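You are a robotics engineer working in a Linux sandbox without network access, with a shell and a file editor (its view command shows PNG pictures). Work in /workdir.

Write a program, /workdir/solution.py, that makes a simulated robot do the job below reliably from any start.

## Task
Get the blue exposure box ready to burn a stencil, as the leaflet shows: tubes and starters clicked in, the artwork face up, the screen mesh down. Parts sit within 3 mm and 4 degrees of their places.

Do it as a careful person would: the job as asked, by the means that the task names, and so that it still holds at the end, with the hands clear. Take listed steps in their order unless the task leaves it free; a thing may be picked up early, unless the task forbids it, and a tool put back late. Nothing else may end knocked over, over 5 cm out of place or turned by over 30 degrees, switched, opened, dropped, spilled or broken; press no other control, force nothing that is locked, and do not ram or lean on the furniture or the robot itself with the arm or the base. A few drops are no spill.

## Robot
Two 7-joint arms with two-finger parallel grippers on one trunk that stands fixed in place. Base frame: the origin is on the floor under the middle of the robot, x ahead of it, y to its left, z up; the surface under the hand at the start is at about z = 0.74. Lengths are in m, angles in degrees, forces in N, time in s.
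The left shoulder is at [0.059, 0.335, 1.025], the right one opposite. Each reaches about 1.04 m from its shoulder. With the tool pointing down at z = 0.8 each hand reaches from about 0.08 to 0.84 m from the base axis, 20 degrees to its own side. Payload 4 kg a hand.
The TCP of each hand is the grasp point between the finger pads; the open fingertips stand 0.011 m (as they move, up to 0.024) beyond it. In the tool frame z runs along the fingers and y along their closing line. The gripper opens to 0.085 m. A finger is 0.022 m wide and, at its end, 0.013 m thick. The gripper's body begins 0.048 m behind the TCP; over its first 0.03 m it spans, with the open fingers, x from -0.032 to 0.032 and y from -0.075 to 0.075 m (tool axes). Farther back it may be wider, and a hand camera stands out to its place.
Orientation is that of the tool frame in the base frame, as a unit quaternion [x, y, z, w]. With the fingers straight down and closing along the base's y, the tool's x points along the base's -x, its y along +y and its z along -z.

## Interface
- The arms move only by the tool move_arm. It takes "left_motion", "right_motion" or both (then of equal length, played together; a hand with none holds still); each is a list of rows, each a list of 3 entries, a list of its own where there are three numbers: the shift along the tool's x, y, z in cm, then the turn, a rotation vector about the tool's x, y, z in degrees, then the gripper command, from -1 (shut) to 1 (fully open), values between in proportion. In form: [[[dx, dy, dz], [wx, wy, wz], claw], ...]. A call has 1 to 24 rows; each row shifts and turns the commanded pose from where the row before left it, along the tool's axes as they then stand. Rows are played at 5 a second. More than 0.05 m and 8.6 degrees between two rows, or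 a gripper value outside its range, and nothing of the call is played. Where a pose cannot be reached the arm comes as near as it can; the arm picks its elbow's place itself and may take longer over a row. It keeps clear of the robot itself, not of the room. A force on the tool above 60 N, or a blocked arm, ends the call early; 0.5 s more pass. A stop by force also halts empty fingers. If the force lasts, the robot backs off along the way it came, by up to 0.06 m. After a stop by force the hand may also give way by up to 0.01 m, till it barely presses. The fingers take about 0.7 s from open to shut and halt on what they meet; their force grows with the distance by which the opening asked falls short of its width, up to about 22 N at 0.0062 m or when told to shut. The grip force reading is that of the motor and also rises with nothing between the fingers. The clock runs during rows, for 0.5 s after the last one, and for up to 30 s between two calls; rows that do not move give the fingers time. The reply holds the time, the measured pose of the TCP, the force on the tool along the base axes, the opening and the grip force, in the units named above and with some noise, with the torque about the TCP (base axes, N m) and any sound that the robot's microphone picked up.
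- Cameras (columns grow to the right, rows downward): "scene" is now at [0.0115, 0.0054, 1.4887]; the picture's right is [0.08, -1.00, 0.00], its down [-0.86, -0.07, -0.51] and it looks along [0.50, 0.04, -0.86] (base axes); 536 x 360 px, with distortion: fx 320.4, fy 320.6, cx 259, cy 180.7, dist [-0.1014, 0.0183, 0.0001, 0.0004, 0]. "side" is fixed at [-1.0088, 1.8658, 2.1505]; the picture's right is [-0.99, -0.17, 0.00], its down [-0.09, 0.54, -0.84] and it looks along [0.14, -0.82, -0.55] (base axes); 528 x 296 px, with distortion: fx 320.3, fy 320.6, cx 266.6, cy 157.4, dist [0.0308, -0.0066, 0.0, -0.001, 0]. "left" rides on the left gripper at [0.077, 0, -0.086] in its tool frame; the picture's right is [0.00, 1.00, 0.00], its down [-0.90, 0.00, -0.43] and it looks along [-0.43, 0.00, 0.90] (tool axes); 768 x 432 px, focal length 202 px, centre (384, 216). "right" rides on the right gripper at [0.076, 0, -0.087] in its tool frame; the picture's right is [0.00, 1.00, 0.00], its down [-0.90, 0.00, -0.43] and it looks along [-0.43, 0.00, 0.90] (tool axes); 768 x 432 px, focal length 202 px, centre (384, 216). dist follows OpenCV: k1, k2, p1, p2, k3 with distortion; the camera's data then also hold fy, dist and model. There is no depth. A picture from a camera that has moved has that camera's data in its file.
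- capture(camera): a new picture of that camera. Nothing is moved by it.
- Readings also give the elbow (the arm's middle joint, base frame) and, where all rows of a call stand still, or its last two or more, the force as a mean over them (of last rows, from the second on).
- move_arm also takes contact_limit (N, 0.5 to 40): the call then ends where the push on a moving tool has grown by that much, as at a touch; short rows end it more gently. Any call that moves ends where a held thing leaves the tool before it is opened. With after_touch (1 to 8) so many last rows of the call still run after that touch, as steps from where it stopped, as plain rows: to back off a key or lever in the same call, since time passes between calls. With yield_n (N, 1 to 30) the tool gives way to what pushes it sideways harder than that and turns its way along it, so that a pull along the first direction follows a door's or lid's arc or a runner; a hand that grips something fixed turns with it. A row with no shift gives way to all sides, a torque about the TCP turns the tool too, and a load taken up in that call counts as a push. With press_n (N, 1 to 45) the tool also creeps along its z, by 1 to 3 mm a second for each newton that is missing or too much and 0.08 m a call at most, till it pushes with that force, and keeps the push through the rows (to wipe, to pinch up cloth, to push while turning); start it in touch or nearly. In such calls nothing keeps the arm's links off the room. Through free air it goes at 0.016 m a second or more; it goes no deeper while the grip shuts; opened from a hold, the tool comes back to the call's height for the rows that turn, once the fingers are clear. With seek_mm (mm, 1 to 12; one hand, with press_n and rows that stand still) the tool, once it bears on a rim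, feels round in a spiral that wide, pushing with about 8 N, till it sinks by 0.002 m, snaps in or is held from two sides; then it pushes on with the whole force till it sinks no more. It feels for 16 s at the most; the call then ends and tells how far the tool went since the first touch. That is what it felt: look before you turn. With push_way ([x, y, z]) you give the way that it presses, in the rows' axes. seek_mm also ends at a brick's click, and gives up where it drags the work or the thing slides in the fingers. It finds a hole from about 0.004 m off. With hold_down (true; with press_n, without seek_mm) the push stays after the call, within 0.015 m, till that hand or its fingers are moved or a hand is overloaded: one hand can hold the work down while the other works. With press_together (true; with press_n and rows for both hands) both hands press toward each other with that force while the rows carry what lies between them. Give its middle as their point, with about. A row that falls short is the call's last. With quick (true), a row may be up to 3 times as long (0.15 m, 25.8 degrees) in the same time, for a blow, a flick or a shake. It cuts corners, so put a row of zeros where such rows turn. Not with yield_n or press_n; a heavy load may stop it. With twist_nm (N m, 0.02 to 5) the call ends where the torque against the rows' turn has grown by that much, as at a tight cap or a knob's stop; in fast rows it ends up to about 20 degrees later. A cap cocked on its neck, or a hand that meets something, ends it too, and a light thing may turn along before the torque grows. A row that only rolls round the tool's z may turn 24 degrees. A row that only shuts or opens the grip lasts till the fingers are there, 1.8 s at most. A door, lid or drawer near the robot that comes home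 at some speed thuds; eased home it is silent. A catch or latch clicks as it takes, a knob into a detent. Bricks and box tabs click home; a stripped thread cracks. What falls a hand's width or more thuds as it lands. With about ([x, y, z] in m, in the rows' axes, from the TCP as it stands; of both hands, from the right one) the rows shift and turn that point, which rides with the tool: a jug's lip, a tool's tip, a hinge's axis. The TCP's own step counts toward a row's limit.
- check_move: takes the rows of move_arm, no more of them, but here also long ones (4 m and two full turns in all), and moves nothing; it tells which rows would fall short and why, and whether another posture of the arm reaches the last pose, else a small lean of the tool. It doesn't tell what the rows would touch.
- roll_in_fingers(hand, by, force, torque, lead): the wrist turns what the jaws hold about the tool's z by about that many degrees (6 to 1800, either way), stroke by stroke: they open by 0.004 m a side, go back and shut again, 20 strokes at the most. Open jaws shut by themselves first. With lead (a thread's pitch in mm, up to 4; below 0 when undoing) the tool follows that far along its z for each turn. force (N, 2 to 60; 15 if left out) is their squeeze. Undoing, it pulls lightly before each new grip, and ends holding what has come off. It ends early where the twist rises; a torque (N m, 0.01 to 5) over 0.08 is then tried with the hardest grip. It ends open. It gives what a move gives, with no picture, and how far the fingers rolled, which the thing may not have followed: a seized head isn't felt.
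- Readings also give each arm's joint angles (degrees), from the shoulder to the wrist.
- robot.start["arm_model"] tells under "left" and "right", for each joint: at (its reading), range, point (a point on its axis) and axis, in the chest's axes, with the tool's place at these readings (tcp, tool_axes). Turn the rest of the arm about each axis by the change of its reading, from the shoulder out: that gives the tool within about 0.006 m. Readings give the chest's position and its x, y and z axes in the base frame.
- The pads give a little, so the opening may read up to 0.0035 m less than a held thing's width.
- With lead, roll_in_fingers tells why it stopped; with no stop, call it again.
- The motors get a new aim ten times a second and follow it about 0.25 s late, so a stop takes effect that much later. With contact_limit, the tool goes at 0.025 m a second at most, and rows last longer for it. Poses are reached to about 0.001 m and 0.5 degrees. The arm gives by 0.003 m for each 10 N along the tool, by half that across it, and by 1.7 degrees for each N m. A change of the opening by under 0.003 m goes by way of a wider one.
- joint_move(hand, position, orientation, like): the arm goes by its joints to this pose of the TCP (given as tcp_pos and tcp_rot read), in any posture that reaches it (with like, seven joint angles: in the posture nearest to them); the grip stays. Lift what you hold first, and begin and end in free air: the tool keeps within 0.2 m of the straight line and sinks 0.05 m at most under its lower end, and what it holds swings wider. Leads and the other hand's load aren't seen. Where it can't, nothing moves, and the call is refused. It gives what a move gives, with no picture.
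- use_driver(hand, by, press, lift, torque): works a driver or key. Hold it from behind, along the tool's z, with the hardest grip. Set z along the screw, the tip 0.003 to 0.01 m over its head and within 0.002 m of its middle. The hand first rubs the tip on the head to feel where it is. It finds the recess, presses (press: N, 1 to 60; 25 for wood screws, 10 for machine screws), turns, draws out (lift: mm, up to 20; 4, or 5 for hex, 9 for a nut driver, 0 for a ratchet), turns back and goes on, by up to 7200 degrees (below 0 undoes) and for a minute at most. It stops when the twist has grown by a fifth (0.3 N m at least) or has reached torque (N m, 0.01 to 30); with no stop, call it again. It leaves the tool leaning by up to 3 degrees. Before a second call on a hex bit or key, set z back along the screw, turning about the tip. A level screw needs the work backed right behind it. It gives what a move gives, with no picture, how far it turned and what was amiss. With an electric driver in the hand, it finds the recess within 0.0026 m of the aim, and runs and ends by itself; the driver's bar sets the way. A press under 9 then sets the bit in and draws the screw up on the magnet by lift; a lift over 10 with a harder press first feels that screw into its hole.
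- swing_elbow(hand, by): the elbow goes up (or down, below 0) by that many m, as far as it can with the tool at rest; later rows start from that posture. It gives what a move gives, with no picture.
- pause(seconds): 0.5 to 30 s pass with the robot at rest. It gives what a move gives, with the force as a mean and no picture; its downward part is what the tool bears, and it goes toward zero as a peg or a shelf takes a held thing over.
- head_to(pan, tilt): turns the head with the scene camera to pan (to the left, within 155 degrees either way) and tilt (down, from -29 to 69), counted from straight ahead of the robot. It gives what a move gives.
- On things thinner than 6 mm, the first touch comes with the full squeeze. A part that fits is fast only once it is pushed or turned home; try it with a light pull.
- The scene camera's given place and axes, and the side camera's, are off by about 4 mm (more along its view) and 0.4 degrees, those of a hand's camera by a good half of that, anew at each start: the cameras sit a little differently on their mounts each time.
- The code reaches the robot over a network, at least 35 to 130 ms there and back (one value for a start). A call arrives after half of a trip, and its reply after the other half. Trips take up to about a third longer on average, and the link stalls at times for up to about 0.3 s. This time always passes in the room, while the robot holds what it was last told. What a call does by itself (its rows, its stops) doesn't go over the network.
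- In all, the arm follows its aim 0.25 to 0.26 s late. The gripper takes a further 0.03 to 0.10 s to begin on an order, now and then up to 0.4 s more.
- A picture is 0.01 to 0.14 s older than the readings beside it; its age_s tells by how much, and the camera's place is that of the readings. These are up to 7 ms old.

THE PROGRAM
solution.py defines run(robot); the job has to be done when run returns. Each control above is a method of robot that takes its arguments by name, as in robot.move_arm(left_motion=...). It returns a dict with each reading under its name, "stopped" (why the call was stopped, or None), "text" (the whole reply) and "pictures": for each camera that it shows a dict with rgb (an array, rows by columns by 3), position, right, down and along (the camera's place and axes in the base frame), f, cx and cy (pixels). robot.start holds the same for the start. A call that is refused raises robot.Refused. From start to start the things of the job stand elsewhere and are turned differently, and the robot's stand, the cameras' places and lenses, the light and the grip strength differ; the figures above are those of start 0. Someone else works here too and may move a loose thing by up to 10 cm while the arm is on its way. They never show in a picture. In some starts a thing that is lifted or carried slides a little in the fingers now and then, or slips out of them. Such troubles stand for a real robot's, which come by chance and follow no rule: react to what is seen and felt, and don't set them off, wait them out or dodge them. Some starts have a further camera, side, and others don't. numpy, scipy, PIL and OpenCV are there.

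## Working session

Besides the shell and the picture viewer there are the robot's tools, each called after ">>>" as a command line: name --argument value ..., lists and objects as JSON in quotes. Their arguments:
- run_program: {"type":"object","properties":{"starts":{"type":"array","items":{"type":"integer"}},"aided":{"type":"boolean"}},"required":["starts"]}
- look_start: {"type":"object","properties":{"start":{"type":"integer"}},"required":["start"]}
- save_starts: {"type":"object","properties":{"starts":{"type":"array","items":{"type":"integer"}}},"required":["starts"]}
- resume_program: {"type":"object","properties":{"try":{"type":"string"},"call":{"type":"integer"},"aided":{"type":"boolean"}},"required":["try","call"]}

Start 0 reads:
clock: 0.0
left_tcp_pos: [0.5103, 0.1869, 1.0329]
left_tcp_rot: [0.0, 1.0, 0.0, 0.0]
left_contact_force: [0.1, 0.8, 0.5]
left_torque: [0.03, 0.01, -0.05]
left_finger_gap: 0.0852
left_grasp_force: 0.1
left_joint angles: [-12.4, 31.5, -51.2, 78.3, 24.3, 81.5, 141.9]
left_elbow: [0.2676, 0.3849, 1.3843]
right_tcp_pos: [0.5077, -0.1941, 1.0145]
right_tcp_rot: [0.0, 1.0, 0.0, 0.0]
right_contact_force: [0.1, -0.5, -0.9]
right_torque: [-0.03, 0.0, 0.01]
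right_finger_gap: 0.0853
right_grasp_force: 0.1
right_joint angles: [-13.6, 31.6, -50.8, 81.7, 24.5, 78.2, 142.1]
right_elbow: [0.2704, -0.3877, 1.3845]
chest position: [-0.0001, -0.0002, 1.0246]
chest axes: [[1.0, 0.0, 0.0], [0.0, 1.0, 0.0], [0.0, 0.0, 1.0]]
head pan, tilt: [4.6, 59.6]
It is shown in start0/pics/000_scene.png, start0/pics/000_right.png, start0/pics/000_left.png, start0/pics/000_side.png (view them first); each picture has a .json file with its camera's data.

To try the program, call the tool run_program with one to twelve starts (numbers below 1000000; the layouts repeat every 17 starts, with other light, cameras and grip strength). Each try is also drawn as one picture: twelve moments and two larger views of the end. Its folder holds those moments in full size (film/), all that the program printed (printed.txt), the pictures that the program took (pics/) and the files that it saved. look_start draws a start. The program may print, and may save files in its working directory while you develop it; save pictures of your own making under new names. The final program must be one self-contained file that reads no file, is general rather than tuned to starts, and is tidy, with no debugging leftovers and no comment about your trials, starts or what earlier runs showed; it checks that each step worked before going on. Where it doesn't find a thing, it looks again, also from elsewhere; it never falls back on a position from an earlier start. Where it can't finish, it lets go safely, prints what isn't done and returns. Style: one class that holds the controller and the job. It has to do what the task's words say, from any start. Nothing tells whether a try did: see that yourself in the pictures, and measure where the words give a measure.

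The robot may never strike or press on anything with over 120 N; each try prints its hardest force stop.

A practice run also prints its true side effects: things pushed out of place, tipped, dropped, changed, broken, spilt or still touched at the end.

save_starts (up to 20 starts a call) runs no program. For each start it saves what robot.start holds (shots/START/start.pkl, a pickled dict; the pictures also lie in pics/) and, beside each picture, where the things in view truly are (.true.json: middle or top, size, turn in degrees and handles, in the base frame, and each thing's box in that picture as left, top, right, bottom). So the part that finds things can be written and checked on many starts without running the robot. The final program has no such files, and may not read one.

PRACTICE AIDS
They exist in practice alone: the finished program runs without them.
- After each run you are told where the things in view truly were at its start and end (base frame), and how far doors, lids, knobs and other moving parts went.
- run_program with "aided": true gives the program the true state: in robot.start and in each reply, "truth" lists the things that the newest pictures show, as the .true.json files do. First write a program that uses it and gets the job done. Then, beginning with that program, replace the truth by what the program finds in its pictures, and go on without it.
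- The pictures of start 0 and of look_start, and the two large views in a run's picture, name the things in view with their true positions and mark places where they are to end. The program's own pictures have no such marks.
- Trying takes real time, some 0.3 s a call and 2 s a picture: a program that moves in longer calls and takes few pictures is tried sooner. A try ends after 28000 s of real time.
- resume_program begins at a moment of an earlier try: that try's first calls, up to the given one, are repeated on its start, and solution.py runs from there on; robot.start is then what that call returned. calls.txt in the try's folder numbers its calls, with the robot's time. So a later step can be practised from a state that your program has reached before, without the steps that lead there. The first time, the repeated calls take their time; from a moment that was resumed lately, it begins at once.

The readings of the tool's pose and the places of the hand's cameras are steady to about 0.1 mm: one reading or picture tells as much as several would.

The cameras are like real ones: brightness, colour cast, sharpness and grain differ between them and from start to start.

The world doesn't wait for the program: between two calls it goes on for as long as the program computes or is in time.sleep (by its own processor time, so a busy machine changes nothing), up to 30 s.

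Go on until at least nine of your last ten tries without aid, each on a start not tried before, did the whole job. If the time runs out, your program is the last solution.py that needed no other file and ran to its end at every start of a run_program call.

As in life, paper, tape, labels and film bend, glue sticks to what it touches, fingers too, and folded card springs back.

```bash
cd /workdir; ls -laR . | head -60; nproc; free -g; python3 -c "import cv2, numpy, scipy; print(cv2.__version__, numpy.__version__, scipy.__version__)"
```

```text
.:
total 16
drwxr-xr-x  4 agent agent 4096 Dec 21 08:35 .
drwxr-xr-x 22 root  root  4096 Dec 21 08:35 ..
drwxr-xr-x  2 agent agent 4096 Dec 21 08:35 pics
drwxr-xr-x  3 agent agent 4096 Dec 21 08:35 start0

./pics:
total 8
drwxr-xr-x 2 agent agent 4096 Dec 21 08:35 .
drwxr-xr-x 4 agent agent 4096 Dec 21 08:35 ..

./start0:
total 12
drwxr-xr-x 3 agent agent 4096 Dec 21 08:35 .
drwxr-xr-x 4 agent agent 4096 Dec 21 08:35 ..
drwxr-xr-x 2 agent agent 4096 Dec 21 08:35 pics

./start0/pics:
total 1360
drwxr-xr-x 2 agent agent   4096 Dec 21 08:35 .
drwxr-xr-x 3 agent agent   4096 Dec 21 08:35 ..
-rw-r--r-- 1 agent agent    195 Jan  1  1970 000_left.json
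-rw-r--r-- 1 agent agent 435044 Jan  1  1970 000_left.png
-rw-r--r-- 1 agent agent    194 Jan  1  1970 000_right.json
-rw-r--r-- 1 agent agent 435715 Jan  1  1970 000_right.png
-rw-r--r-- 1 agent agent    274 Jan  1  1970 000_scene.json
-rw-r--r-- 1 agent agent 270266 Jan  1  1970 000_scene.png
-rw-r--r-- 1 agent agent    273 Jan  1  1970 000_side.json
-rw-r--r-- 1 agent agent 217325 Jan  1  1970 000_side.png
2
               total        used        free      shared  buff/cache   available
Mem:               3           0           3           0           0           3
Swap:              0           0           0
4.12.0 2.3.5 1.16.1
```

View /workdir/start0/pics/000_scene.png

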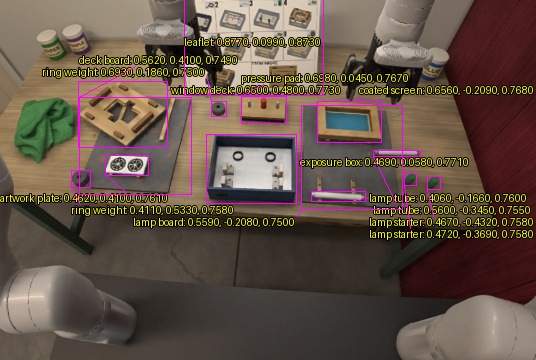

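View /workdir/start0/pics/000_right.png

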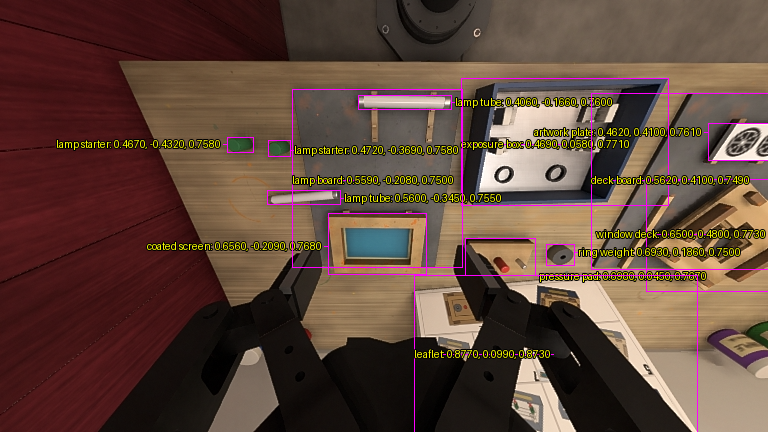

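View /workdir/start0/pics/000_left.png

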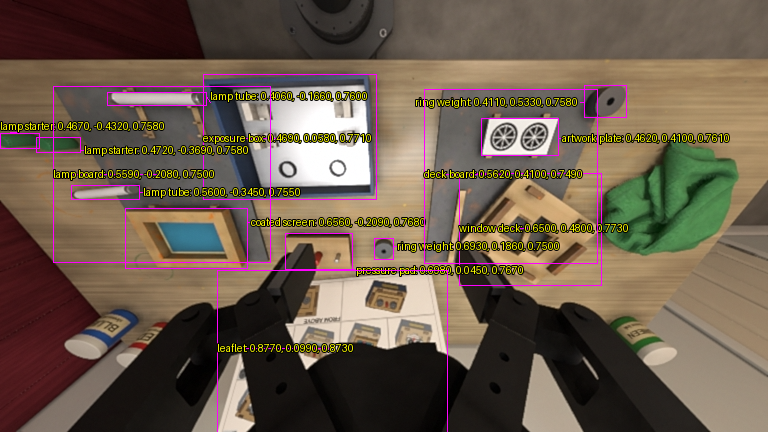

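View /workdir/start0/pics/000_side.png

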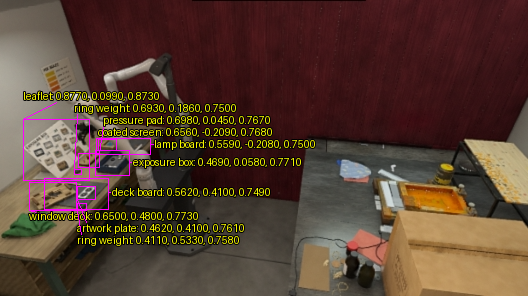

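>>> save_starts --starts '[0,1,2,3,4,5,6,7,8,9,10,11,12,13,14,15,16]'

```text
shots/0: start.pkl, pics/000_scene.true.json, pics/000_right.true.json, pics/000_left.true.json, pics/000_side.true.json
shots/1: start.pkl, pics/000_scene.true.json, pics/000_right.true.json, pics/000_left.true.json, pics/000_side.true.json
shots/2: start.pkl, pics/000_scene.true.json, pics/000_right.true.json, pics/000_left.true.json, pics/000_side.true.json
shots/3: start.pkl, pics/000_scene.true.json, pics/000_right.true.json, pics/000_left.true.json, pics/000_side.true.json
shots/4: start.pkl, pics/000_scene.true.json, pics/000_right.true.json, pics/000_left.true.json, pics/000_side.true.json
shots/5: start.pkl, pics/000_scene.true.json, pics/000_right.true.json, pics/000_left.true.json, pics/000_side.true.json
shots/6: start.pkl, pics/000_scene.true.json, pics/000_right.true.json, pics/000_left.true.json, pics/000_side.true.json
shots/7: start.pkl, pics/000_scene.true.json, pics/000_right.true.json, pics/000_left.true.json, pics/000_side.true.json
shots/8: start.pkl, pics/000_scene.true.json, pics/000_right.true.json, pics/000_left.true.json, pics/000_side.true.json
shots/9: start.pkl, pics/000_scene.true.json, pics/000_right.true.json, pics/000_left.true.json, pics/000_side.true.json
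shots/10: start.pkl, pics/000_scene.true.json, pics/000_right.true.json, pics/000_left.true.json, pics/000_side.true.json
shots/11: start.pkl, pics/000_scene.true.json, pics/000_right.true.json, pics/000_left.true.json, pics/000_side.true.json
shots/12: start.pkl, pics/000_scene.true.json, pics/000_right.true.json, pics/000_left.true.json, pics/000_side.true.json
shots/13: start.pkl, pics/000_scene.true.json, pics/000_right.true.json, pics/000_left.true.json, pics/000_side.true.json
shots/14: start.pkl, pics/000_scene.true.json, pics/000_right.true.json, pics/000_left.true.json, pics/000_side.true.json
shots/15: start.pkl, pics/000_scene.true.json, pics/000_right.true.json, pics/000_left.true.json, pics/000_side.true.json
shots/16: start.pkl, pics/000_scene.true.json, pics/000_right.true.json, pics/000_left.true.json, pics/000_side.true.json
```

```bash
cd /workdir; cat start0/pics/*.json; ls -R shots | head -40
```

```text
{"position": [0.4332, 0.1873, 1.1193], "right": [-0.0007, 1.0, -0.0006], "down": [0.903, 0.0009, 0.4298], "along": [0.4298, -0.0003, -0.903], "f": 201.7, "cx": 384.0, "cy": 216.0, "age_s": 0.052}{"position": [0.432, -0.1952, 1.101], "right": [-0.0002, 1.0, 0.0002], "down": [0.9029, 0.0001, 0.4298], "along": [0.4298, 0.0002, -0.9029], "f": 201.7, "cx": 384.0, "cy": 216.0, "age_s": 0.029}{"position": [0.0115, 0.0054, 1.4887], "right": [0.0799, -0.9968, 0.0], "down": [-0.86, -0.0689, -0.5057], "along": [0.5041, 0.0404, -0.8627], "f": 320.4, "cx": 259.0, "cy": 180.7, "fy": 320.6, "dist": [-0.1014, 0.0183, 0.0001, 0.0004, 0], "model": "radial", "age_s": 0.046}{"position": [-1.0088, 1.8658, 2.1505], "right": [-0.9857, -0.1685, 0.0], "down": [-0.0924, 0.5409, -0.836], "along": [0.1408, -0.8241, -0.5487], "f": 320.3, "cx": 266.6, "cy": 157.4, "fy": 320.6, "dist":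 [0.0308, -0.0066, 0.0, -0.001, 0], "model": "radial", "age_s": 0.05}shots:
0
1
10
11
12
13
14
15
16
2
3
4
5
6
7
8
9

shots/0:
pics
start.pkl

shots/0/pics:
000_left.json
000_left.png
000_left.true.json
000_right.json
000_right.png
000_right.true.json
000_scene.json
000_scene.png
000_scene.true.json
000_side.json
000_side.png
000_side.true.json

shots/1:
pics
start.pkl
```

```bash
cd /workdir; cat shots/0/pics/000_scene.true.json; python3 -c "
import pickle
d=pickle.load(open('shots/0/start.pkl','rb'))
for k,v in d.items():
    if k=='pictures':
        for c,p in v.items(): print(c,{a:(b if a!='rgb' else b.shape) for a,b in p.items()})
    else: print(k,repr(v)[:2500])
"
```

```text
{"time_s": 0.0, "things": [{"name": "exposure box", "centre": [0.469, 0.058, 0.771], "size": [0.22, 0.17, 0.062], "yaw": 92.0, "tilt": 0, "foot_top_z": [0.74, 0.802], "box": [206, 134, 296, 203]}, {"name": "window deck", "centre": [0.65, 0.48, 0.773], "size": [0.22, 0.17, 0.031], "yaw": -120.0, "tilt": 0, "foot_top_z": [0.758, 0.789], "box": [78, 81, 167, 147]}, {"name": "artwork plate", "centre": [0.462, 0.41, 0.761], "size": [0.11, 0.056, 0.006], "yaw": -90.0, "tilt": 0, "foot_top_z": [0.758, 0.764], "box": [105, 155, 148, 175]}, {"name": "coated screen", "centre": [0.656, -0.209, 0.768], "size": [0.18, 0.13, 0.02], "yaw": -91.0, "tilt": 0, "foot_top_z": [0.758, 0.778], "box": [317, 101, 381, 142]}, {"name": "pressure pad", "centre": [0.698, 0.045, 0.767], "size": [0.133, 0.083, 0.055], "yaw": 90.0, "tilt": 0, "foot_top_z": [0.74, 0.795], "box": [241, 96, 286, 123]}, {"name": "ring weight", "centre": [0.411, 0.533, 0.758], "size": [0.042, 0.042, 0.02], "yaw": 10.0, "tilt": 0, "foot_top_z": [0.748, 0.768], "box": [71, 170, 90, 187]}, {"name": "ring weight", "centre": [0.693, 0.186, 0.75],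 "size": [0.042, 0.042, 0.02], "yaw": 7.0, "tilt": 0, "foot_top_z": [0.74, 0.76], "box": [211, 101, 226, 116]}, {"name": "lamp tube", "centre": [0.406, -0.166, 0.76], "size": [0.136, 0.016, 0.016], "yaw": -91.0, "tilt": 3, "foot_top_z": [0.752, 0.768], "box": [311, 191, 365, 201]}, {"name": "lamp tube", "centre": [0.56, -0.345, 0.755], "size": [0.136, 0.016, 0.016], "yaw": 97.0, "tilt": 10, "foot_top_z": [0.739, 0.771], "box": [373, 150, 420, 156]}, {"name": "lamp starter", "centre": [0.467, -0.432, 0.758], "size": [0.021, 0.021, 0.036], "yaw": 155.0, "tilt": 0, "foot_top_z": [0.74, 0.776], "box": [427, 176, 440, 189]}, {"name": "lamp starter", "centre": [0.472, -0.369, 0.758], "size": [0.021, 0.021, 0.036], "yaw": 23.0, "tilt": 0, "foot_top_z": [0.74, 0.776], "box": [404, 173, 416, 185]}, {"name": "lamp board", "centre": [0.559, -0.208, 0.75], "size": [0.26, 0.34, 0.02], "yaw": -91.0, "tilt": 0, "foot_top_z": [0.74, 0.76], "box": [301, 105, 402, 209]}, {"name": "deck board", "centre": [0.562, 0.41, 0.749], "size": [0.26, 0.34, 0.018], "yaw": -90.0, "tilt": 0, "foot_top_z": [0.74, 0.758], "box": [79, 97, 191, 194]}, {"name": "leaflet", "centre": [0.877, 0.099, 0.873], "size": [0.42, 0.193, 0.265], "yaw": -83.0, "tilt": 0, "foot_top_z": [0.74, 1.005], "box": [184, -12, 323, 95]}]}stopped None
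text 'clock: 0.0\nleft_tcp_pos: [0.5103, 0.1869, 1.0329]\nleft_tcp_rot: [0.0, 1.0, 0.0, 0.0]\nleft_contact_force: [0.1, 0.8, 0.5]\nleft_torque: [0.03, 0.01, -0.05]\nleft_finger_gap: 0.0852\nleft_grasp_force: 0.1\nleft_joint angles: [-12.4, 31.5, -51.2, 78.3, 24.3, 81.5, 141.9]\nleft_elbow: [0.2676, 0.3849, 1.3843]\nright_tcp_pos: [0.5077, -0.1941, 1.0145]\nright_tcp_rot: [0.0, 1.0, 0.0, 0.0]\nright_contact_force: [0.1, -0.5, -0.9]\nright_torque: [-0.03, 0.0, 0.01]\nright_finger_gap: 0.0853\nright_grasp_force: 0.1\nright_joint angles: [-13.6, 31.6, -50.8, 81.7, 24.5, 78.2, 142.1]\nright_elbow: [0.2704, -0.3877, 1.3845]\nchest position: [-0.0001, -0.0002, 1.0246]\nchest axes: [[1.0, 0.0, 0.0], [0.0, 1.0, 0.0], [0.0, 0.0, 1.0]]\nhead pan, tilt: [4.6, 59.6]'
clock 0.0
left_tcp_pos [0.5103, 0.1869, 1.0329]
left_tcp_rot [0.0, 1.0, 0.0, 0.0]
left_contact_force [0.1, 0.8, 0.5]
left_torque [0.03, 0.01, -0.05]
left_finger_gap 0.0852
left_grasp_force 0.1
left_joint angles [-12.4, 31.5, -51.2, 78.3, 24.3, 81.5, 141.9]
left_elbow [0.2676, 0.3849, 1.3843]
right_tcp_pos [0.5077, -0.1941, 1.0145]
right_tcp_rot [0.0, 1.0, 0.0, 0.0]
right_contact_force [0.1, -0.5, -0.9]
right_torque [-0.03, 0.0, 0.01]
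right_finger_gap 0.0853
right_grasp_force 0.1
right_joint angles [-13.6, 31.6, -50.8, 81.7, 24.5, 78.2, 142.1]
right_elbow [0.2704, -0.3877, 1.3845]
chest position [-0.0001, -0.0002, 1.0246]
chest axes [[1.0, 0.0, 0.0], [0.0, 1.0, 0.0], [0.0, 0.0, 1.0]]
head pan, tilt [4.6, 59.6]
scene {'position': array([0.0115, 0.0054, 1.4887]), 'right': array([ 0.0799, -0.9968,  0.    ]), 'down': array([-0.86  , -0.0689, -0.5057]), 'along': array([ 0.5041,  0.0404, -0.8627]), 'f': 320.4, 'cx': 259.0, 'cy': 180.7, 'fy': 320.6, 'dist': array([-1.014e-01,  1.830e-02,  1.000e-04,  4.000e-04,  0.000e+00]), 'model': 'radial', 'age_s': 0.046, 'rgb': (360, 536, 3)}
right {'position': array([ 0.432 , -0.1952,  1.101 ]), 'right': array([-2.e-04,  1.e+00,  2.e-04]), 'down': array([9.029e-01, 1.000e-04, 4.298e-01]), 'along': array([ 4.298e-01,  2.000e-04, -9.029e-01]), 'f': 201.7, 'cx': 384.0, 'cy': 216.0, 'age_s': 0.029, 'rgb': (432, 768, 3)}
left {'position': array([0.4332, 0.1873, 1.1193]), 'right': array([-7.e-04,  1.e+00, -6.e-04]), 'down': array([9.030e-01, 9.000e-04, 4.298e-01]), 'along': array([ 4.298e-01, -3.000e-04, -9.030e-01]), 'f': 201.7, 'cx': 384.0, 'cy': 216.0, 'age_s': 0.052, 'rgb': (432, 768, 3)}
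side {'position': array([-1.0088,  1.8658,  2.1505]), 'right': array([-0.9857, -0.1685,  0.    ]), 'down': array([-0.0924,  0.5409, -0.836 ]), 'along': array([ 0.1408, -0.8241, -0.5487]), 'f': 320.3, 'cx': 266.6, 'cy': 157.4, 'fy': 320.6, 'dist': array([ 0.0308, -0.0066,  0.    , -0.001 ,  0.    ]), 'model': 'radial', 'age_s': 0.05, 'rgb': (296, 528, 3)}
arm_model {'left': {'at': [-12.39, 31.49, -51.17, 78.29, 24.3, 81.49, 141.92], 'range': [[-175.0, 175.0], [-126.0, 126.0], [-175.0, 175.0], [2.0, 145.0], [-175.0, 175.0], [-117.0, 117.0], [-175.0, 175.0]], 'point': [[0.06, 0.33, -0.1284], [0.0588, 0.3353, 0.0], [0.1648, 0.3651, 0.1794], [0.2689, 0.3838, 0.3614], [0.4279, 0.2519, 0.3332], [0.5103, 0.1871, 0.3176], [0.5102, 0.187, 0.1501]], 'axis': [[0.0, 0.0, -1.0], [-0.2146, 0.9767, 0.0], [0.5102, 0.1121, 0.8527], [0.5142, 0.755, -0.4069], [0.7786, -0.6099, -0.1476], [0.6167, 0.7872, 0.0001], [0.0003, -0.0001, -1.0]], 'slides': [False, False, False, False, False, False, False], 'tcp': [0.5103, 0.187, 0.0081], 'tool_axes': [[-1.0, -0.0001, -0.0003], [-0.0001, 1.0, -0.0001], [0.0003, -0.0001, -1.0]]}, 'right': {'at': [-13.64, 31.57, -50.79, 81.71, 24.49, 78.16, 142.06], 'range': [[-175.0, 175.0], [-126.0, 126.0], [-175.0, 175.0], [2.0, 145.0], [-175.0, 175.0], [-117.0, 117.0], [-175.0, 175.0]], 'point': [[0.06, -0.33, -0.1284], [0.0587, -0.3352, 0.0], [0.1643, -0.3674, 0.1793], [0.2681, -0.3885, 0.3611], [0.4259, -0.2582, 0.321], [0.5076, -0.1943, 0.2994], [0.5076, -0.1941, 0.1319]], 'axis': [[0.0, 0.0, 1.0], [0.2358, 0.9718, 0.0], [-0.5087, 0.1235, -0.852], [-0.4925, 0.77, 0.4056], [-0.7722, -0.6016, 0.2046], [-0.6146, 0.7888, -0.0001], [-0.0006, -0.0002, 1.0]], 'slides': [False, False, False, False, False, False, False], 'tcp': [0.5077, -0.1941, -0.0101], 'tool_axes': [[-1.0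, 0.0003, -0.0006], [0.0003, 1.0, 0.0003], [0.0006, 0.0002, -1.0]]}}
```

```bash
cd /workdir; mkdir -p v; python3 -c "
import cv2,numpy as np
ims=[cv2.imread(f'shots/{i}/pics/000_scene.png') for i in range(17)]
print([i.shape for i in ims])
c=[cv2.resize(i[0:250],None,fx=1.2,fy=1.2,interpolation=cv2.INTER_CUBIC) for i in ims]
c.append(c[0]*0)
cv2.imwrite('v/a.png',np.vstack([np.hstack(c[i*3:i*3+3]) for i in range(3)]))
cv2.imwrite('v/b.png',np.vstack([np.hstack(c[i*3:i*3+3]) for i in range(3,6)]))
"
```

```text
[(360, 536, 3), (360, 536, 3), (360, 536, 3), (360, 536, 3), (360, 536, 3), (360, 536, 3), (360, 536, 3), (360, 536, 3), (360, 536, 3), (360, 536, 3), (360, 536, 3), (360, 536, 3), (360, 536, 3), (360, 536, 3), (360, 536, 3), (360, 536, 3), (360, 536, 3)]
```

View /workdir/v/a.png

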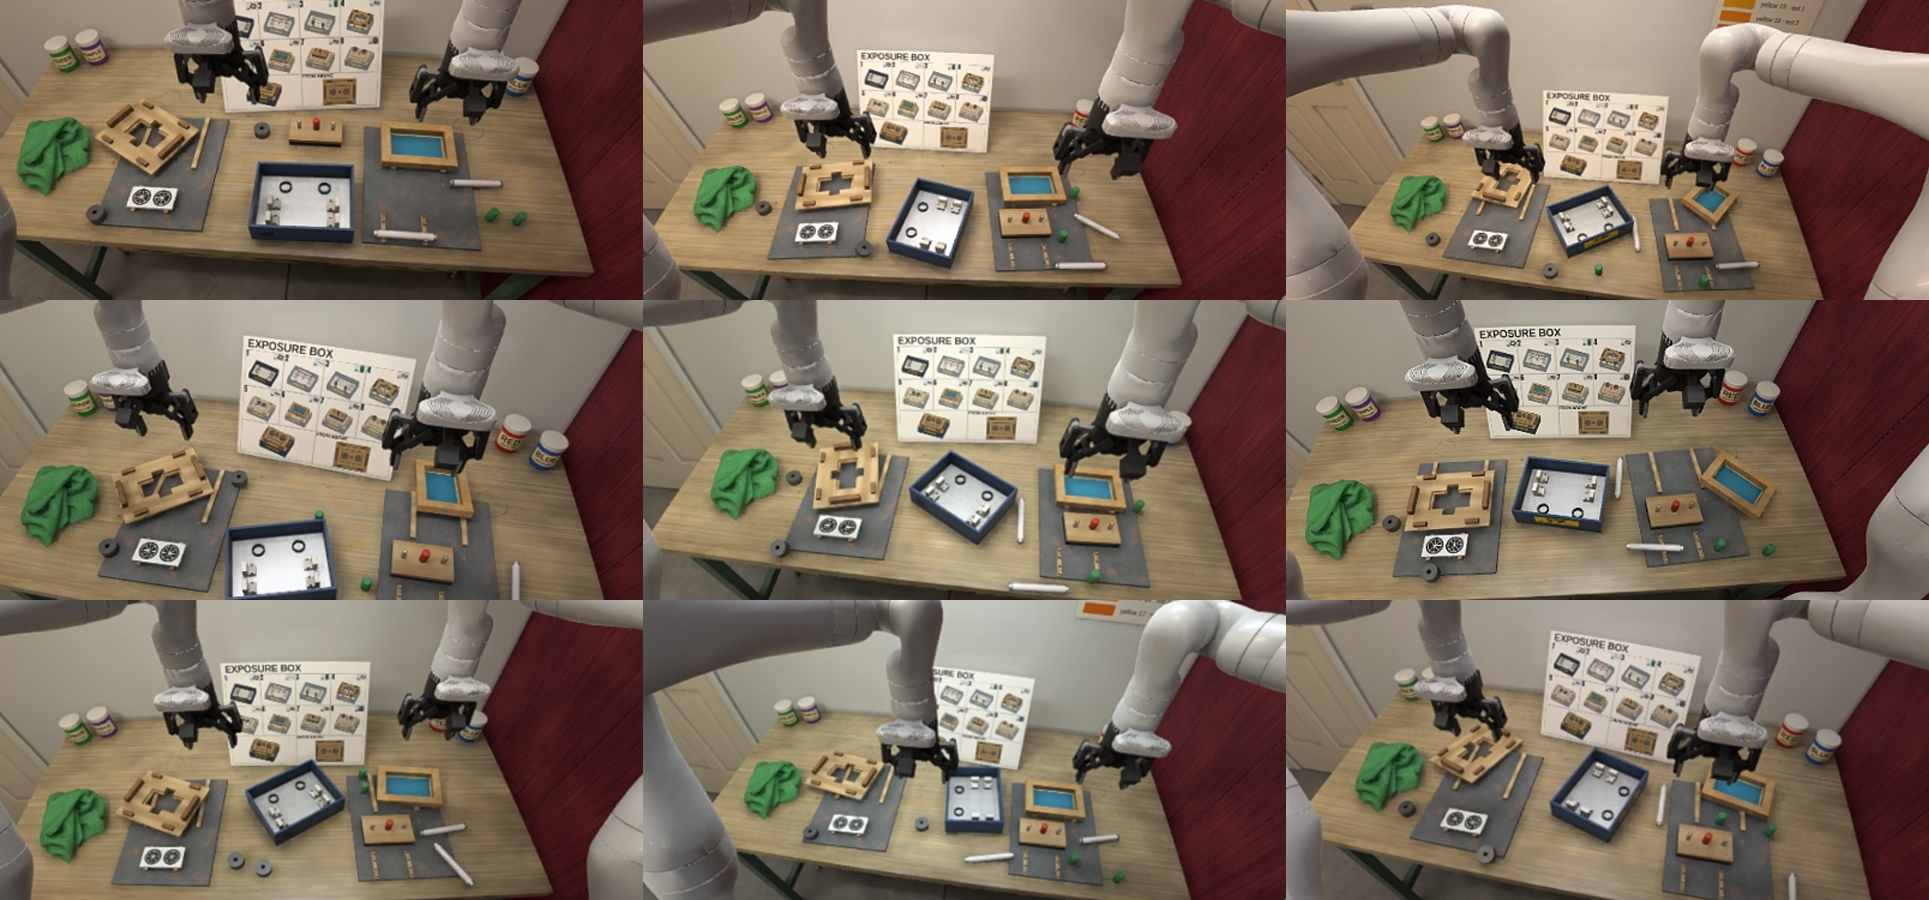

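View /workdir/v/b.png

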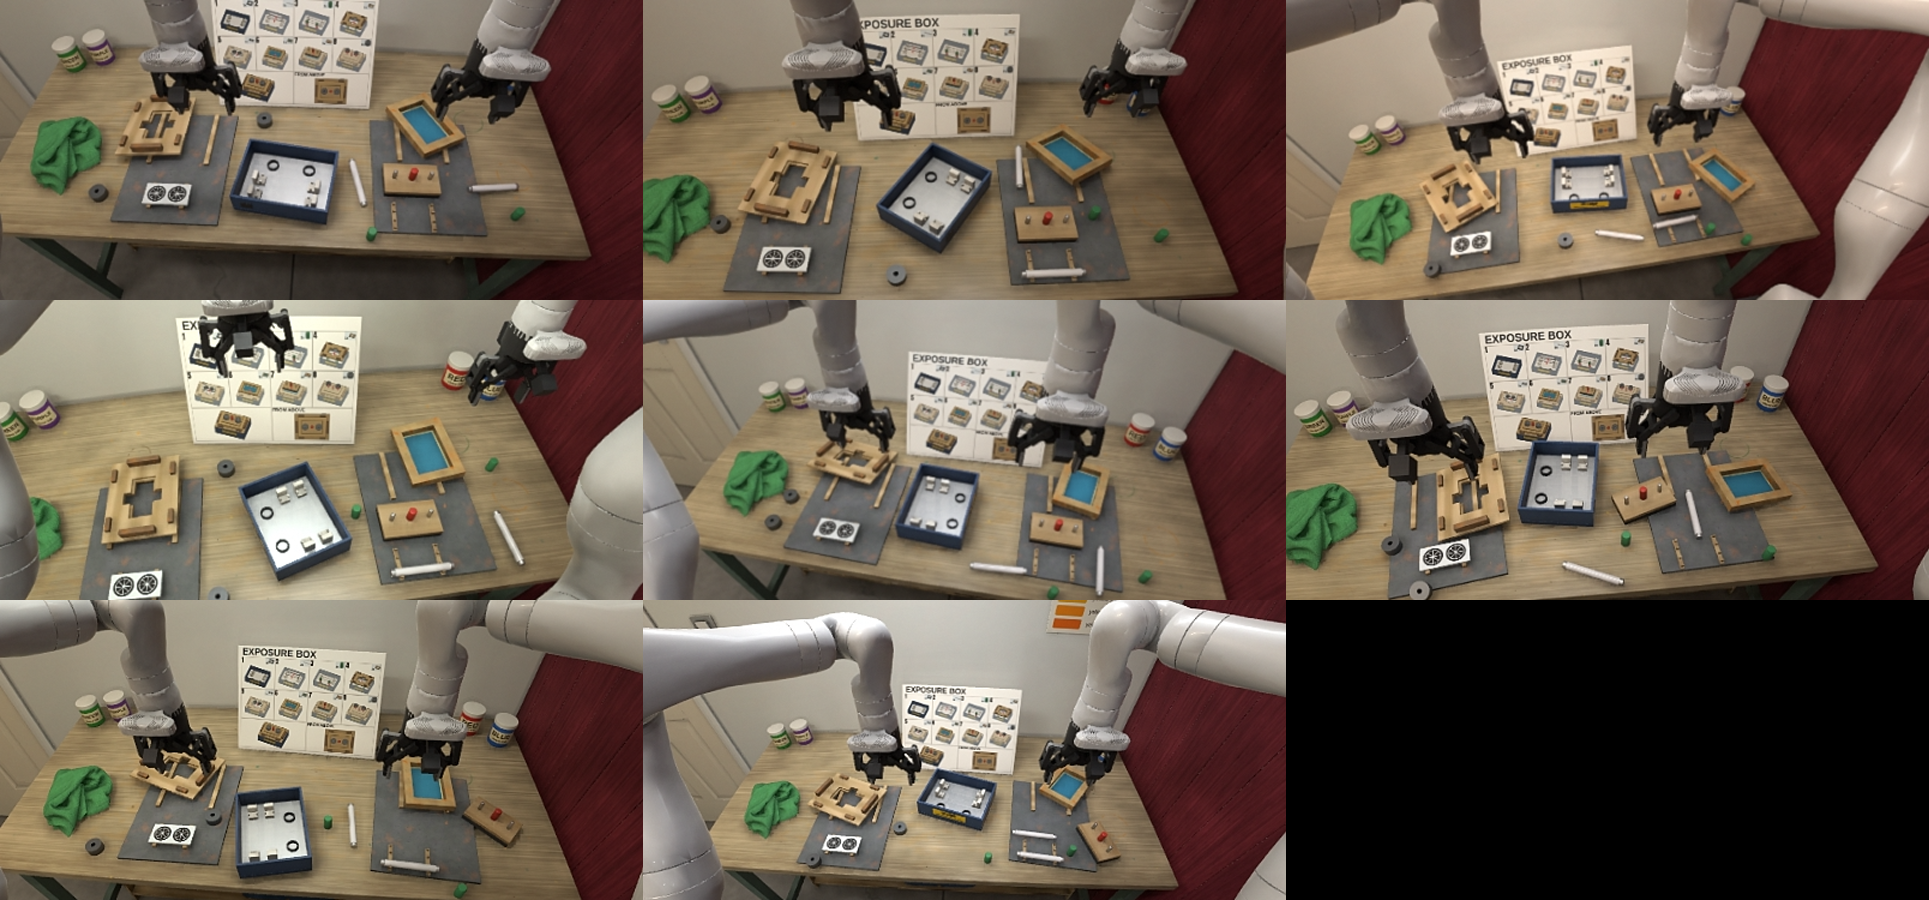

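```bash
cd /workdir; python3 -c "
import json,pickle
for i in range(17):
    d=json.load(open(f'shots/{i}/pics/000_scene.true.json'))
    s=pickle.load(open(f'shots/{i}/start.pkl','rb'))
    print('---',i,s['left_tcp_pos'],s['right_tcp_pos'],s['head pan, tilt'],s['chest position'])
    for t in d['things']:
        if 'board' in t['name'] or 'leaf' in t['name']: print(' ',t['name'][:12],t['centre'],t['yaw'])
        else: print(' ',t['name'][:12],t['centre'],t['yaw'],t['tilt'])
" > v/layouts.txt; grep -E -- '---|exposure|window|artwork|coated|pressure' v/layouts.txt | paste - - - - - - | tr -s ' ' | cut -c1-400
```

```text
--- 0 [0.5103, 0.1869, 1.0329] [0.5077, -0.1941, 1.0145] [4.6, 59.6] [-0.0001, -0.0002, 1.0246]	 exposure box [0.469, 0.058, 0.771] 92.0 0	 window deck [0.65, 0.48, 0.773] -120.0 0	 artwork plat [0.462, 0.41, 0.761] -90.0 0	 coated scree [0.656, -0.209, 0.768] -91.0 0	 pressure pad [0.698, 0.045, 0.767] 90.0 0
--- 1 [0.4875, 0.2398, 1.0375] [0.4022, -0.223, 1.0911] [2.2, 55.2] [-0.0, -0.0001, 1.0249]	 exposure box [0.506, 0.072, 0.771] 165.0 0	 window deck [0.632, 0.376, 0.773] 100.0 0	 artwork plat [0.464, 0.387, 0.761] -85.0 0	 coated scree [0.65, -0.21, 0.768] -87.0 0	 pressure pad [0.516, -0.178, 0.775] -87.0 0
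--- 2 [0.4748, 0.2645, 1.034] [0.5261, -0.136, 1.0113] [8.2, 51.4] [0.0, 0.0001, 1.0247]	 exposure box [0.576, 0.113, 0.771] -56.0 0	 window deck [0.718, 0.434, 0.77] -6.0 5	 artwork plat [0.462, 0.41, 0.761] -90.0 0	 coated scree [0.727, -0.28, 0.767] -33.0 9	 pressure pad [0.524, -0.195, 0.775] -81.0 0
--- 3 [0.512, 0.3623, 1.0088] [0.4464, -0.1094, 1.0579] [8.1, 54.7] [0.0001, 0.0, 1.0247]	 exposure box [0.391, 0.131, 0.771] 105.0 0	 window deck [0.571, 0.471, 0.773] 126.0 3	 artwork plat [0.383, 0.406, 0.761] -89.0 0	 coated scree [0.667, -0.227, 0.764] 179.0 9	 pressure pad [0.446, -0.174, 0.775] -91.0 0Traceback (most recent call last):
  File "<string>", line 9, in <module>
    else: print(' ',t['name'][:12],t['centre'],t['yaw'],t['tilt'])
                                               ~^^^^^^^
KeyError: 'yaw'
```

```bash
cd /workdir; python3 -c "
import json,pickle
for i in range(17):
    T={}
    things=[]
    for c in ['scene','left','right','side']:
        try: d=json.load(open(f'shots/{i}/pics/000_{c}.true.json'))
        except: continue
        for t in d['things']:
            k=(t['name'],tuple(t['centre']))
            if k not in T: T[k]=t
    s=pickle.load(open(f'shots/{i}/start.pkl','rb'))
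    print('---',i,s['left_tcp_pos'],s['right_tcp_pos'],s['head pan, tilt'])
    o=''
    for k,t in sorted(T.items()):
        o+=' | %s %s %s t%s'%(t['name'].split()[-1] if 'board' not in t['name'] else t['name'][0]+'b',' '.join('%.3f'%x for x in t['centre']),t.get('yaw'),t.get('tilt'))
    print(o)
"; python3 -c "
import json
d=json.load(open('/workdir/shots/4/pics/000_scene.true.json'))
for t in d['things']: print(t)" | head -5
```

```text
--- 0 [0.5103, 0.1869, 1.0329] [0.5077, -0.1941, 1.0145] [4.6, 59.6]
 | plate 0.462 0.410 0.761 -90.0 t0 | screen 0.656 -0.209 0.768 -91.0 t0 | db 0.562 0.410 0.749 -90.0 t0 | box 0.469 0.058 0.771 92.0 t0 | lb 0.559 -0.208 0.750 -91.0 t0 | starter 0.467 -0.432 0.758 155.0 t0 | starter 0.472 -0.369 0.758 23.0 t0 | tube 0.406 -0.166 0.760 -91.0 t3 | tube 0.560 -0.345 0.755 97.0 t10 | leaflet 0.877 0.099 0.873 -83.0 t0 | pad 0.698 0.045 0.767 90.0 t0 | weight 0.411 0.533 0.758 10.0 t0 | weight 0.693 0.186 0.750 7.0 t0 | deck 0.650 0.480 0.773 -120.0 t0
--- 1 [0.4875, 0.2398, 1.0375] [0.4022, -0.223, 1.0911] [2.2, 55.2]
 | plate 0.464 0.387 0.761 -85.0 t0 | screen 0.650 -0.210 0.768 -87.0 t0 | db 0.564 0.395 0.749 -85.0 t0 | box 0.506 0.072 0.771 165.0 t0 | lb 0.553 -0.216 0.750 -87.0 t0 | starter 0.473 -0.276 0.766 139.0 t0 | starter 0.627 -0.337 0.766 -152.0 t0 | tube 0.392 -0.315 0.756 92.0 t9 | tube 0.517 -0.384 0.753 61.0 t8 | pad 0.516 -0.178 0.775 -87.0 t0 | weight 0.420 0.249 0.757 -169.0 t21 | weight 0.547 0.582 0.750 26.0 t0 | deck 0.632 0.376 0.773 100.0 t0
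--- 2 [0.4748, 0.2645, 1.034] [0.5261, -0.136, 1.0113] [8.2, 51.4]
 | plate 0.462 0.410 0.761 -90.0 t0 | screen 0.727 -0.280 0.767 -33.0 t9 | db 0.562 0.410 0.749 -90.0 t0 | box 0.576 0.113 0.771 -56.0 t0 | lb 0.565 -0.229 0.750 -81.0 t0 | starter 0.412 -0.230 0.766 101.0 t0 | starter 0.412 0.061 0.758 80.0 t0 | tube 0.480 -0.339 0.756 -79.0 t9 | tube 0.562 -0.035 0.748 10.0 t63 | pad 0.524 -0.195 0.775 -81.0 t0 | weight 0.393 0.198 0.750 -171.0 t0 | weight 0.443 0.595 0.750 -25.0 t0 | deck 0.718 0.434 0.770 -6.0 t5
--- 3 [0.512, 0.3623, 1.0088] [0.4464, -0.1094, 1.0579] [8.1, 54.7]
 | plate 0.383 0.406 0.761 -89.0 t0 | screen 0.667 -0.227 0.764 179.0 t9 | db 0.483 0.407 0.749 -89.0 t0 | box 0.391 0.131 0.771 105.0 t0 | t-shirt 0.498 0.738 0.766 None tNone | lb 0.480 -0.214 0.750 -91.0 t0 | starter 0.377 -0.056 0.758 -139.0 t0 | starter 0.532 0.065 0.758 142.0 t0 | tube 0.327 -0.171 0.760 -91.0 t3 | tube 0.413 -0.382 0.748 -9.0 t0 | leaflet 0.798 0.099 0.873 -96.0 t0 | pad 0.446 -0.174 0.775 -91.0 t0 | weight 0.376 0.530 0.758 -53.0 t0 | weight 0.621 0.283 0.758 -124.0 t0 | deck 0.571 0.471 0.773 126.0 t3
--- 4 [0.5041, 0.3058, 1.01] [0.4234, -0.1794, 1.0783] [6.6, 54.8]
 | plate 0.463 0.352 0.761 -89.0 t0 | screen 0.662 -0.280 0.768 -90.0 t0 | db 0.563 0.353 0.749 -89.0 t0 | box 0.591 0.051 0.771 58.0 t0 | lb 0.565 -0.280 0.750 -90.0 t0 | starter 0.397 -0.268 0.766 161.0 t0 | starter 0.616 -0.409 0.766 54.0 t0 | tube 0.365 -0.145 0.748 -87.0 t0 | tube 0.547 -0.102 0.748 179.0 t84 | pad 0.530 -0.276 0.775 92.0 t0 | weight 0.387 0.480 0.756 114.0 t18 | weight 0.614 0.534 0.750 -18.0 t0 | deck 0.631 0.376 0.773 -165.0 t0
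--- 5 [0.424, 0.1778, 1.0674] [0.4326, -0.1553, 1.0752] [-3.0, 61.8]
 | plate 0.333 0.355 0.761 -90.0 t0 | screen 0.474 -0.413 0.760 -132.0 t5 | db 0.433 0.354 0.749 -90.0 t0 | box 0.460 0.060 0.771 -101.0 t0 | lb 0.436 -0.257 0.750 -87.0 t0 | starter 0.278 -0.442 0.758 173.0 t0 | starter 0.296 -0.315 0.766 2.0 t0 | tube 0.303 -0.159 0.758 82.0 t10 | tube 0.517 -0.091 0.748 172.0 t63 | leaflet 0.770 0.067 0.873 -93.0 t0 | pad 0.399 -0.219 0.775 -87.0 t0 | weight 0.264 0.381 0.758 -17.0 t0 | weight 0.408 0.518 0.750 139.0 t0 | deck 0.461 0.357 0.773 -89.0 t0
--- 6 [0.507, 0.1953, 1.0219] [0.5153, -0.266, 1.0293] [-1.2, 57.1]
 | plate 0.369 0.371 0.761 -91.0 t0 | screen 0.583 -0.304 0.767 80.0 t5 | db 0.469 0.369 0.749 -91.0 t0 | box 0.534 0.028 0.771 121.0 t0 | lb 0.474 -0.259 0.750 -89.0 t0 | starter 0.578 -0.172 0.766 5.0 t0 | starter 0.633 -0.174 0.766 -19.0 t0 | tube 0.336 -0.378 0.756 -149.0 t9 | tube 0.437 -0.377 0.756 99.0 t9 | leaflet 0.786 0.021 0.873 -91.0 t0 | pad 0.438 -0.219 0.775 -89.0 t0 | weight 0.340 0.108 0.750 -82.0 t0 | weight 0.361 0.179 0.750 72.0 t0 | deck 0.543 0.408 0.773 70.0 t0
--- 7 [0.4373, 0.1421, 1.0488] [0.4912, -0.2331, 1.0364] [8.6, 53.8]
 | plate 0.476 0.403 0.761 -88.0 t0 | screen 0.659 -0.210 0.768 -90.0 t0 | db 0.576 0.406 0.749 -88.0 t0 | box 0.622 0.041 0.771 -173.0 t0 | lb 0.562 -0.210 0.750 -90.0 t0 | starter 0.416 -0.380 0.758 129.0 t0 | starter 0.451 -0.255 0.766 51.0 t0 | tube 0.431 -0.024 0.752 -77.0 t9 | tube 0.536 -0.342 0.756 -71.0 t9 | pad 0.527 -0.170 0.775 -90.0 t0 | weight 0.430 0.508 0.758 38.0 t0 | weight 0.515 0.186 0.750 6.0 t0 | deck 0.669 0.487 0.773 80.0 t0
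--- 8 [0.5081, 0.3672, 0.9931] [0.4491, -0.0985, 1.0357] [11.3, 55.9]
 | plate 0.423 0.434 0.761 -91.0 t0 | screen 0.667 -0.258 0.768 76.0 t0 | db 0.523 0.433 0.749 -91.0 t0 | box 0.573 0.107 0.771 -19.0 t0 | t-shirt 0.548 0.738 0.766 None tNone | lb 0.512 -0.210 0.750 -90.0 t0 | starter 0.546 -0.337 0.766 109.0 t0 | starter 0.557 -0.209 0.766 -78.0 t0 | tube 0.373 -0.384 0.748 175.0 t0 | tube 0.584 -0.057 0.748 179.0 t0 | pad 0.477 -0.170 0.775 -90.0 t0 | weight 0.346 0.343 0.756 -111.0 t21 | weight 0.434 0.612 0.750 -25.0 t0 | deck 0.666 0.497 0.768 -20.0 t6
--- 9 [0.4999, 0.2136, 1.0059] [0.4813, -0.2521, 1.029] [3.1, 60.9]
 | plate 0.462 0.360 0.761 -90.0 t0 | screen 0.708 -0.272 0.768 -152.0 t0 | db 0.562 0.360 0.749 -90.0 t0 | box 0.506 0.077 0.771 82.0 t0 | lb 0.562 -0.260 0.750 -90.0 t0 | starter 0.379 -0.120 0.758 -98.0 t0 | starter 0.447 -0.469 0.758 -43.0 t0 | tube 0.521 -0.426 0.753 99.0 t9 | tube 0.524 -0.093 0.748 -168.0 t0 | leaflet 0.871 0.080 0.873 -90.0 t0 | pad 0.527 -0.220 0.775 -90.0 t0 | weight 0.465 0.542 0.750 148.0 t0 | weight 0.714 0.155 0.750 -14.0 t0 | deck 0.680 0.440 0.769 3.0 t6
--- 10 [0.4387, 0.1378, 1.0758] [0.5389, -0.3207, 0.9976] [-1.7, 58.5]
 | plate 0.357 0.358 0.761 -92.0 t0 | pot 0.822 -0.570 0.784 -111.0 t0 | screen 0.634 -0.312 0.767 -151.0 t11 | db 0.457 0.354 0.749 -92.0 t0 | box 0.507 0.025 0.771 146.0 t0 | lb 0.462 -0.260 0.750 -90.0 t0 | starter 0.390 -0.487 0.758 26.0 t0 | starter 0.450 -0.339 0.766 -66.0 t0 | tube 0.309 -0.220 0.760 -90.0 t3 | tube 0.599 -0.183 0.756 174.0 t9 | pad 0.427 -0.220 0.775 -90.0 t0 | pot 0.872 -0.480 0.784 -108.0 t0 | weight 0.318 0.112 0.750 -102.0 t0 | weight 0.456 0.540 0.750 38.0 t0 | deck 0.570 0.386 0.771 -12.0 t5
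--- 11 [0.4456, 0.1132, 1.0642] [0.4736, -0.2672, 1.0206] [-9.2, 58.2]
 | plate 0.428 0.280 0.761 -89.0 t0 | screen 0.553 -0.504 0.760 -152.0 t6 | db 0.528 0.282 0.749 -89.0 t0 | box 0.575 -0.072 0.771 -95.0 t0 | lb 0.516 -0.362 0.750 -89.0 t0 | starter 0.316 -0.485 0.758 25.0 t0 | starter 0.363 -0.389 0.766 -26.0 t0 | tube 0.394 -0.134 0.748 -108.0 t0 | tube 0.406 -0.299 0.760 -86.0 t9 | pad 0.480 -0.323 0.775 -89.0 t0 | weight 0.366 0.384 0.758 -107.0 t0 | weight 0.401 0.018 0.750 45.0 t0 | deck 0.607 0.333 0.773 -150.0 t3
--- 12 [0.5426, 0.0306, 1.0684] [0.4758, -0.4086, 1.0171] [-6.8, 61.0]
 | plate 0.292 0.328 0.761 -91.0 t0 | pot 0.772 -0.620 0.784 -111.0 t0 | screen 0.557 -0.362 0.767 -177.0 t8 | box 0.404 -0.014 0.771 -162.0 t0 | lb 0.409 -0.311 0.750 -90.0 t0 | starter 0.411 -0.157 0.758 172.0 t0 | starter 0.504 -0.523 0.758 -51.0 t0 | tube 0.256 -0.270 0.760 -90.0 t3 | tube 0.308 -0.493 0.748 -175.0 t0 | leaflet 0.742 0.003 0.873 -98.0 t0 | pad 0.375 -0.271 0.775 -90.0 t0 | pot 0.822 -0.530 0.784 -108.0 t0 | weight 0.251 0.156 0.750 20.0 t0 | weight 0.578 0.137 0.750 84.0 t0 | deck 0.508 0.332 0.773 2.0 t0
--- 13 [0.5181, 0.2985, 1.0112] [0.4545, -0.0703, 1.0817] [9.7, 53.7]
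 | plate 0.451 0.405 0.761 -91.0 t0 | screen 0.707 -0.232 0.768 -15.0 t0 | db 0.551 0.403 0.749 -91.0 t0 | box 0.571 0.153 0.771 -4.0 t0 | lb 0.577 -0.201 0.750 -92.0 t0 | starter 0.369 -0.152 0.758 141.0 t0 | starter 0.445 -0.378 0.758 68.0 t0 | tube 0.415 -0.021 0.753 -89.0 t10 | tube 0.447 -0.269 0.756 175.0 t9 | leaflet 0.873 0.093 0.873 -88.0 t0 | pad 0.544 -0.160 0.775 -92.0 t0 | weight 0.451 0.597 0.750 -88.0 t0 | weight 0.546 0.587 0.750 -28.0 t0 | deck 0.710 0.451 0.769 79.0 t10
--- 14 [0.4197, 0.1878, 1.0675] [0.4303, -0.1621, 1.0771] [-5.0, 54.9]
 | plate 0.464 0.288 0.761 -81.0 t0 | screen 0.605 -0.444 0.760 -79.0 t6 | db 0.563 0.303 0.749 -81.0 t0 | box 0.642 0.022 0.771 171.0 t0 | lb 0.561 -0.306 0.750 -88.0 t0 | starter 0.400 -0.422 0.766 156.0 t0 | starter 0.471 -0.115 0.758 130.0 t0 | tube 0.398 -0.034 0.748 -114.0 t0 | tube 0.528 -0.283 0.756 -2.0 t9 | pad 0.576 -0.169 0.775 -74.0 t6 | weight 0.382 0.329 0.757 -51.0 t22 | weight 0.502 0.417 0.758 82.0 t0 | deck 0.626 0.245 0.773 10.0 t7
--- 15 [0.5205, 0.303, 1.0011] [0.5242, -0.1428, 1.0103] [4.2, 51.4]
 | plate 0.525 0.403 0.761 -90.0 t0 | screen 0.741 -0.253 0.768 179.0 t0 | db 0.625 0.403 0.749 -90.0 t0 | box 0.548 0.150 0.771 12.0 t0 | lb 0.624 -0.236 0.750 -95.0 t0 | starter 0.416 -0.293 0.758 -49.0 t0 | starter 0.592 0.014 0.758 56.0 t0 | tube 0.475 -0.183 0.760 -95.0 t3 | tube 0.596 -0.049 0.748 -176.0 t0 | pad 0.625 -0.414 0.772 50.0 t4 | weight 0.480 0.602 0.750 162.0 t0 | weight 0.589 0.312 0.758 -175.0 t0 | deck 0.757 0.458 0.773 71.0 t3
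--- 16 [0.5146, 0.1758, 1.0209] [0.4947, -0.2256, 1.0574] [2.8, 51.3]
 | plate 0.494 0.373 0.761 -92.0 t0 | screen 0.774 -0.361 0.768 -37.0 t0 | db 0.594 0.369 0.749 -92.0 t0 | box 0.688 0.025 0.771 -107.0 t0 | lb 0.625 -0.284 0.750 -97.0 t0 | starter 0.469 -0.072 0.758 113.0 t0 | starter 0.498 -0.322 0.766 -100.0 t0 | tube 0.477 -0.226 0.760 -97.0 t3 | tube 0.559 -0.218 0.756 -96.0 t0 | pad 0.540 -0.418 0.774 18.0 t6 | weight 0.431 0.444 0.758 -165.0 t0 | weight 0.569 0.205 0.750 -94.0 t0 | deck 0.679 0.406 0.773 69.0 t0
{'name': 'exposure box', 'centre': [0.591, 0.051, 0.771], 'size': [0.22, 0.17, 0.062], 'yaw': 58.0, 'tilt': 0, 'foot_top_z': [0.74, 0.802], 'box': [222, 125, 312, 204]}
{'name': 'window deck', 'centre': [0.631, 0.376, 0.773], 'size': [0.22, 0.17, 0.031], 'yaw': -165.0, 'tilt': 0, 'foot_top_z': [0.758, 0.789], 'box': [141, 118, 197, 175]}
{'name': 'artwork plate', 'centre': [0.463, 0.352, 0.761], 'size': [0.11, 0.056, 0.006], 'yaw': -89.0, 'tilt': 0, 'foot_top_z': [0.758, 0.764], 'box': [142, 180, 183, 199]}
{'name': 'coated screen', 'centre': [0.662, -0.28, 0.768], 'size': [0.18, 0.13, 0.02], 'yaw': -90.0, 'tilt': 0, 'foot_top_z': [0.758, 0.778], 'box': [342, 136, 403, 177]}
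{'name': 'pressure pad', 'centre': [0.53, -0.276, 0.775], 'size': [0.133, 0.083, 0.055], 'yaw': 92.0, 'tilt': 0, 'foot_top_z': [0.748, 0.803], 'box': [349, 177, 398, 207]}
```

>>> look_start --start 4

```text
clock: 0.0
left_tcp_pos: [0.5041, 0.3058, 1.01]
left_tcp_rot: [0.0, 1.0, 0.0, 0.001]
left_contact_force: [0.6, -0.3, 0.1]
left_torque: [0.03, 0.02, 0.0]
left_finger_gap: 0.0851
left_grasp_force: 0.1
left_joint angles: [-33.5, 31.7, -59.3, 86.8, 27.6, 77.2, 151.8]
left_elbow: [0.2364, 0.4561, 1.3854]
right_tcp_pos: [0.4234, -0.1794, 1.0783]
right_tcp_rot: [0.0, 1.0, 0.001, 0.001]
right_contact_force: [-1.0, 1.0, -0.1]
right_torque: [0.01, 0.01, -0.01]
right_finger_gap: 0.0853
right_grasp_force: 0.2
right_joint angles: [-19.6, 19.8, -58.7, 86.4, 16.9, 83.2, 140.4]
right_elbow: [0.1893, -0.3865, 1.4216]
chest position: [0.0, -0.0, 1.0248]
chest axes: [[1.0, 0.0, 0.0], [0.0, 1.0, 0.0], [0.0, 0.0, 1.0]]
head pan, tilt: [6.6, 54.8]
pictures: runs/002_start4/pics/000_scene.png, runs/002_start4/pics/000_right.png, runs/002_start4/pics/000_left.png, runs/002_start4/pics/000_side.png
```

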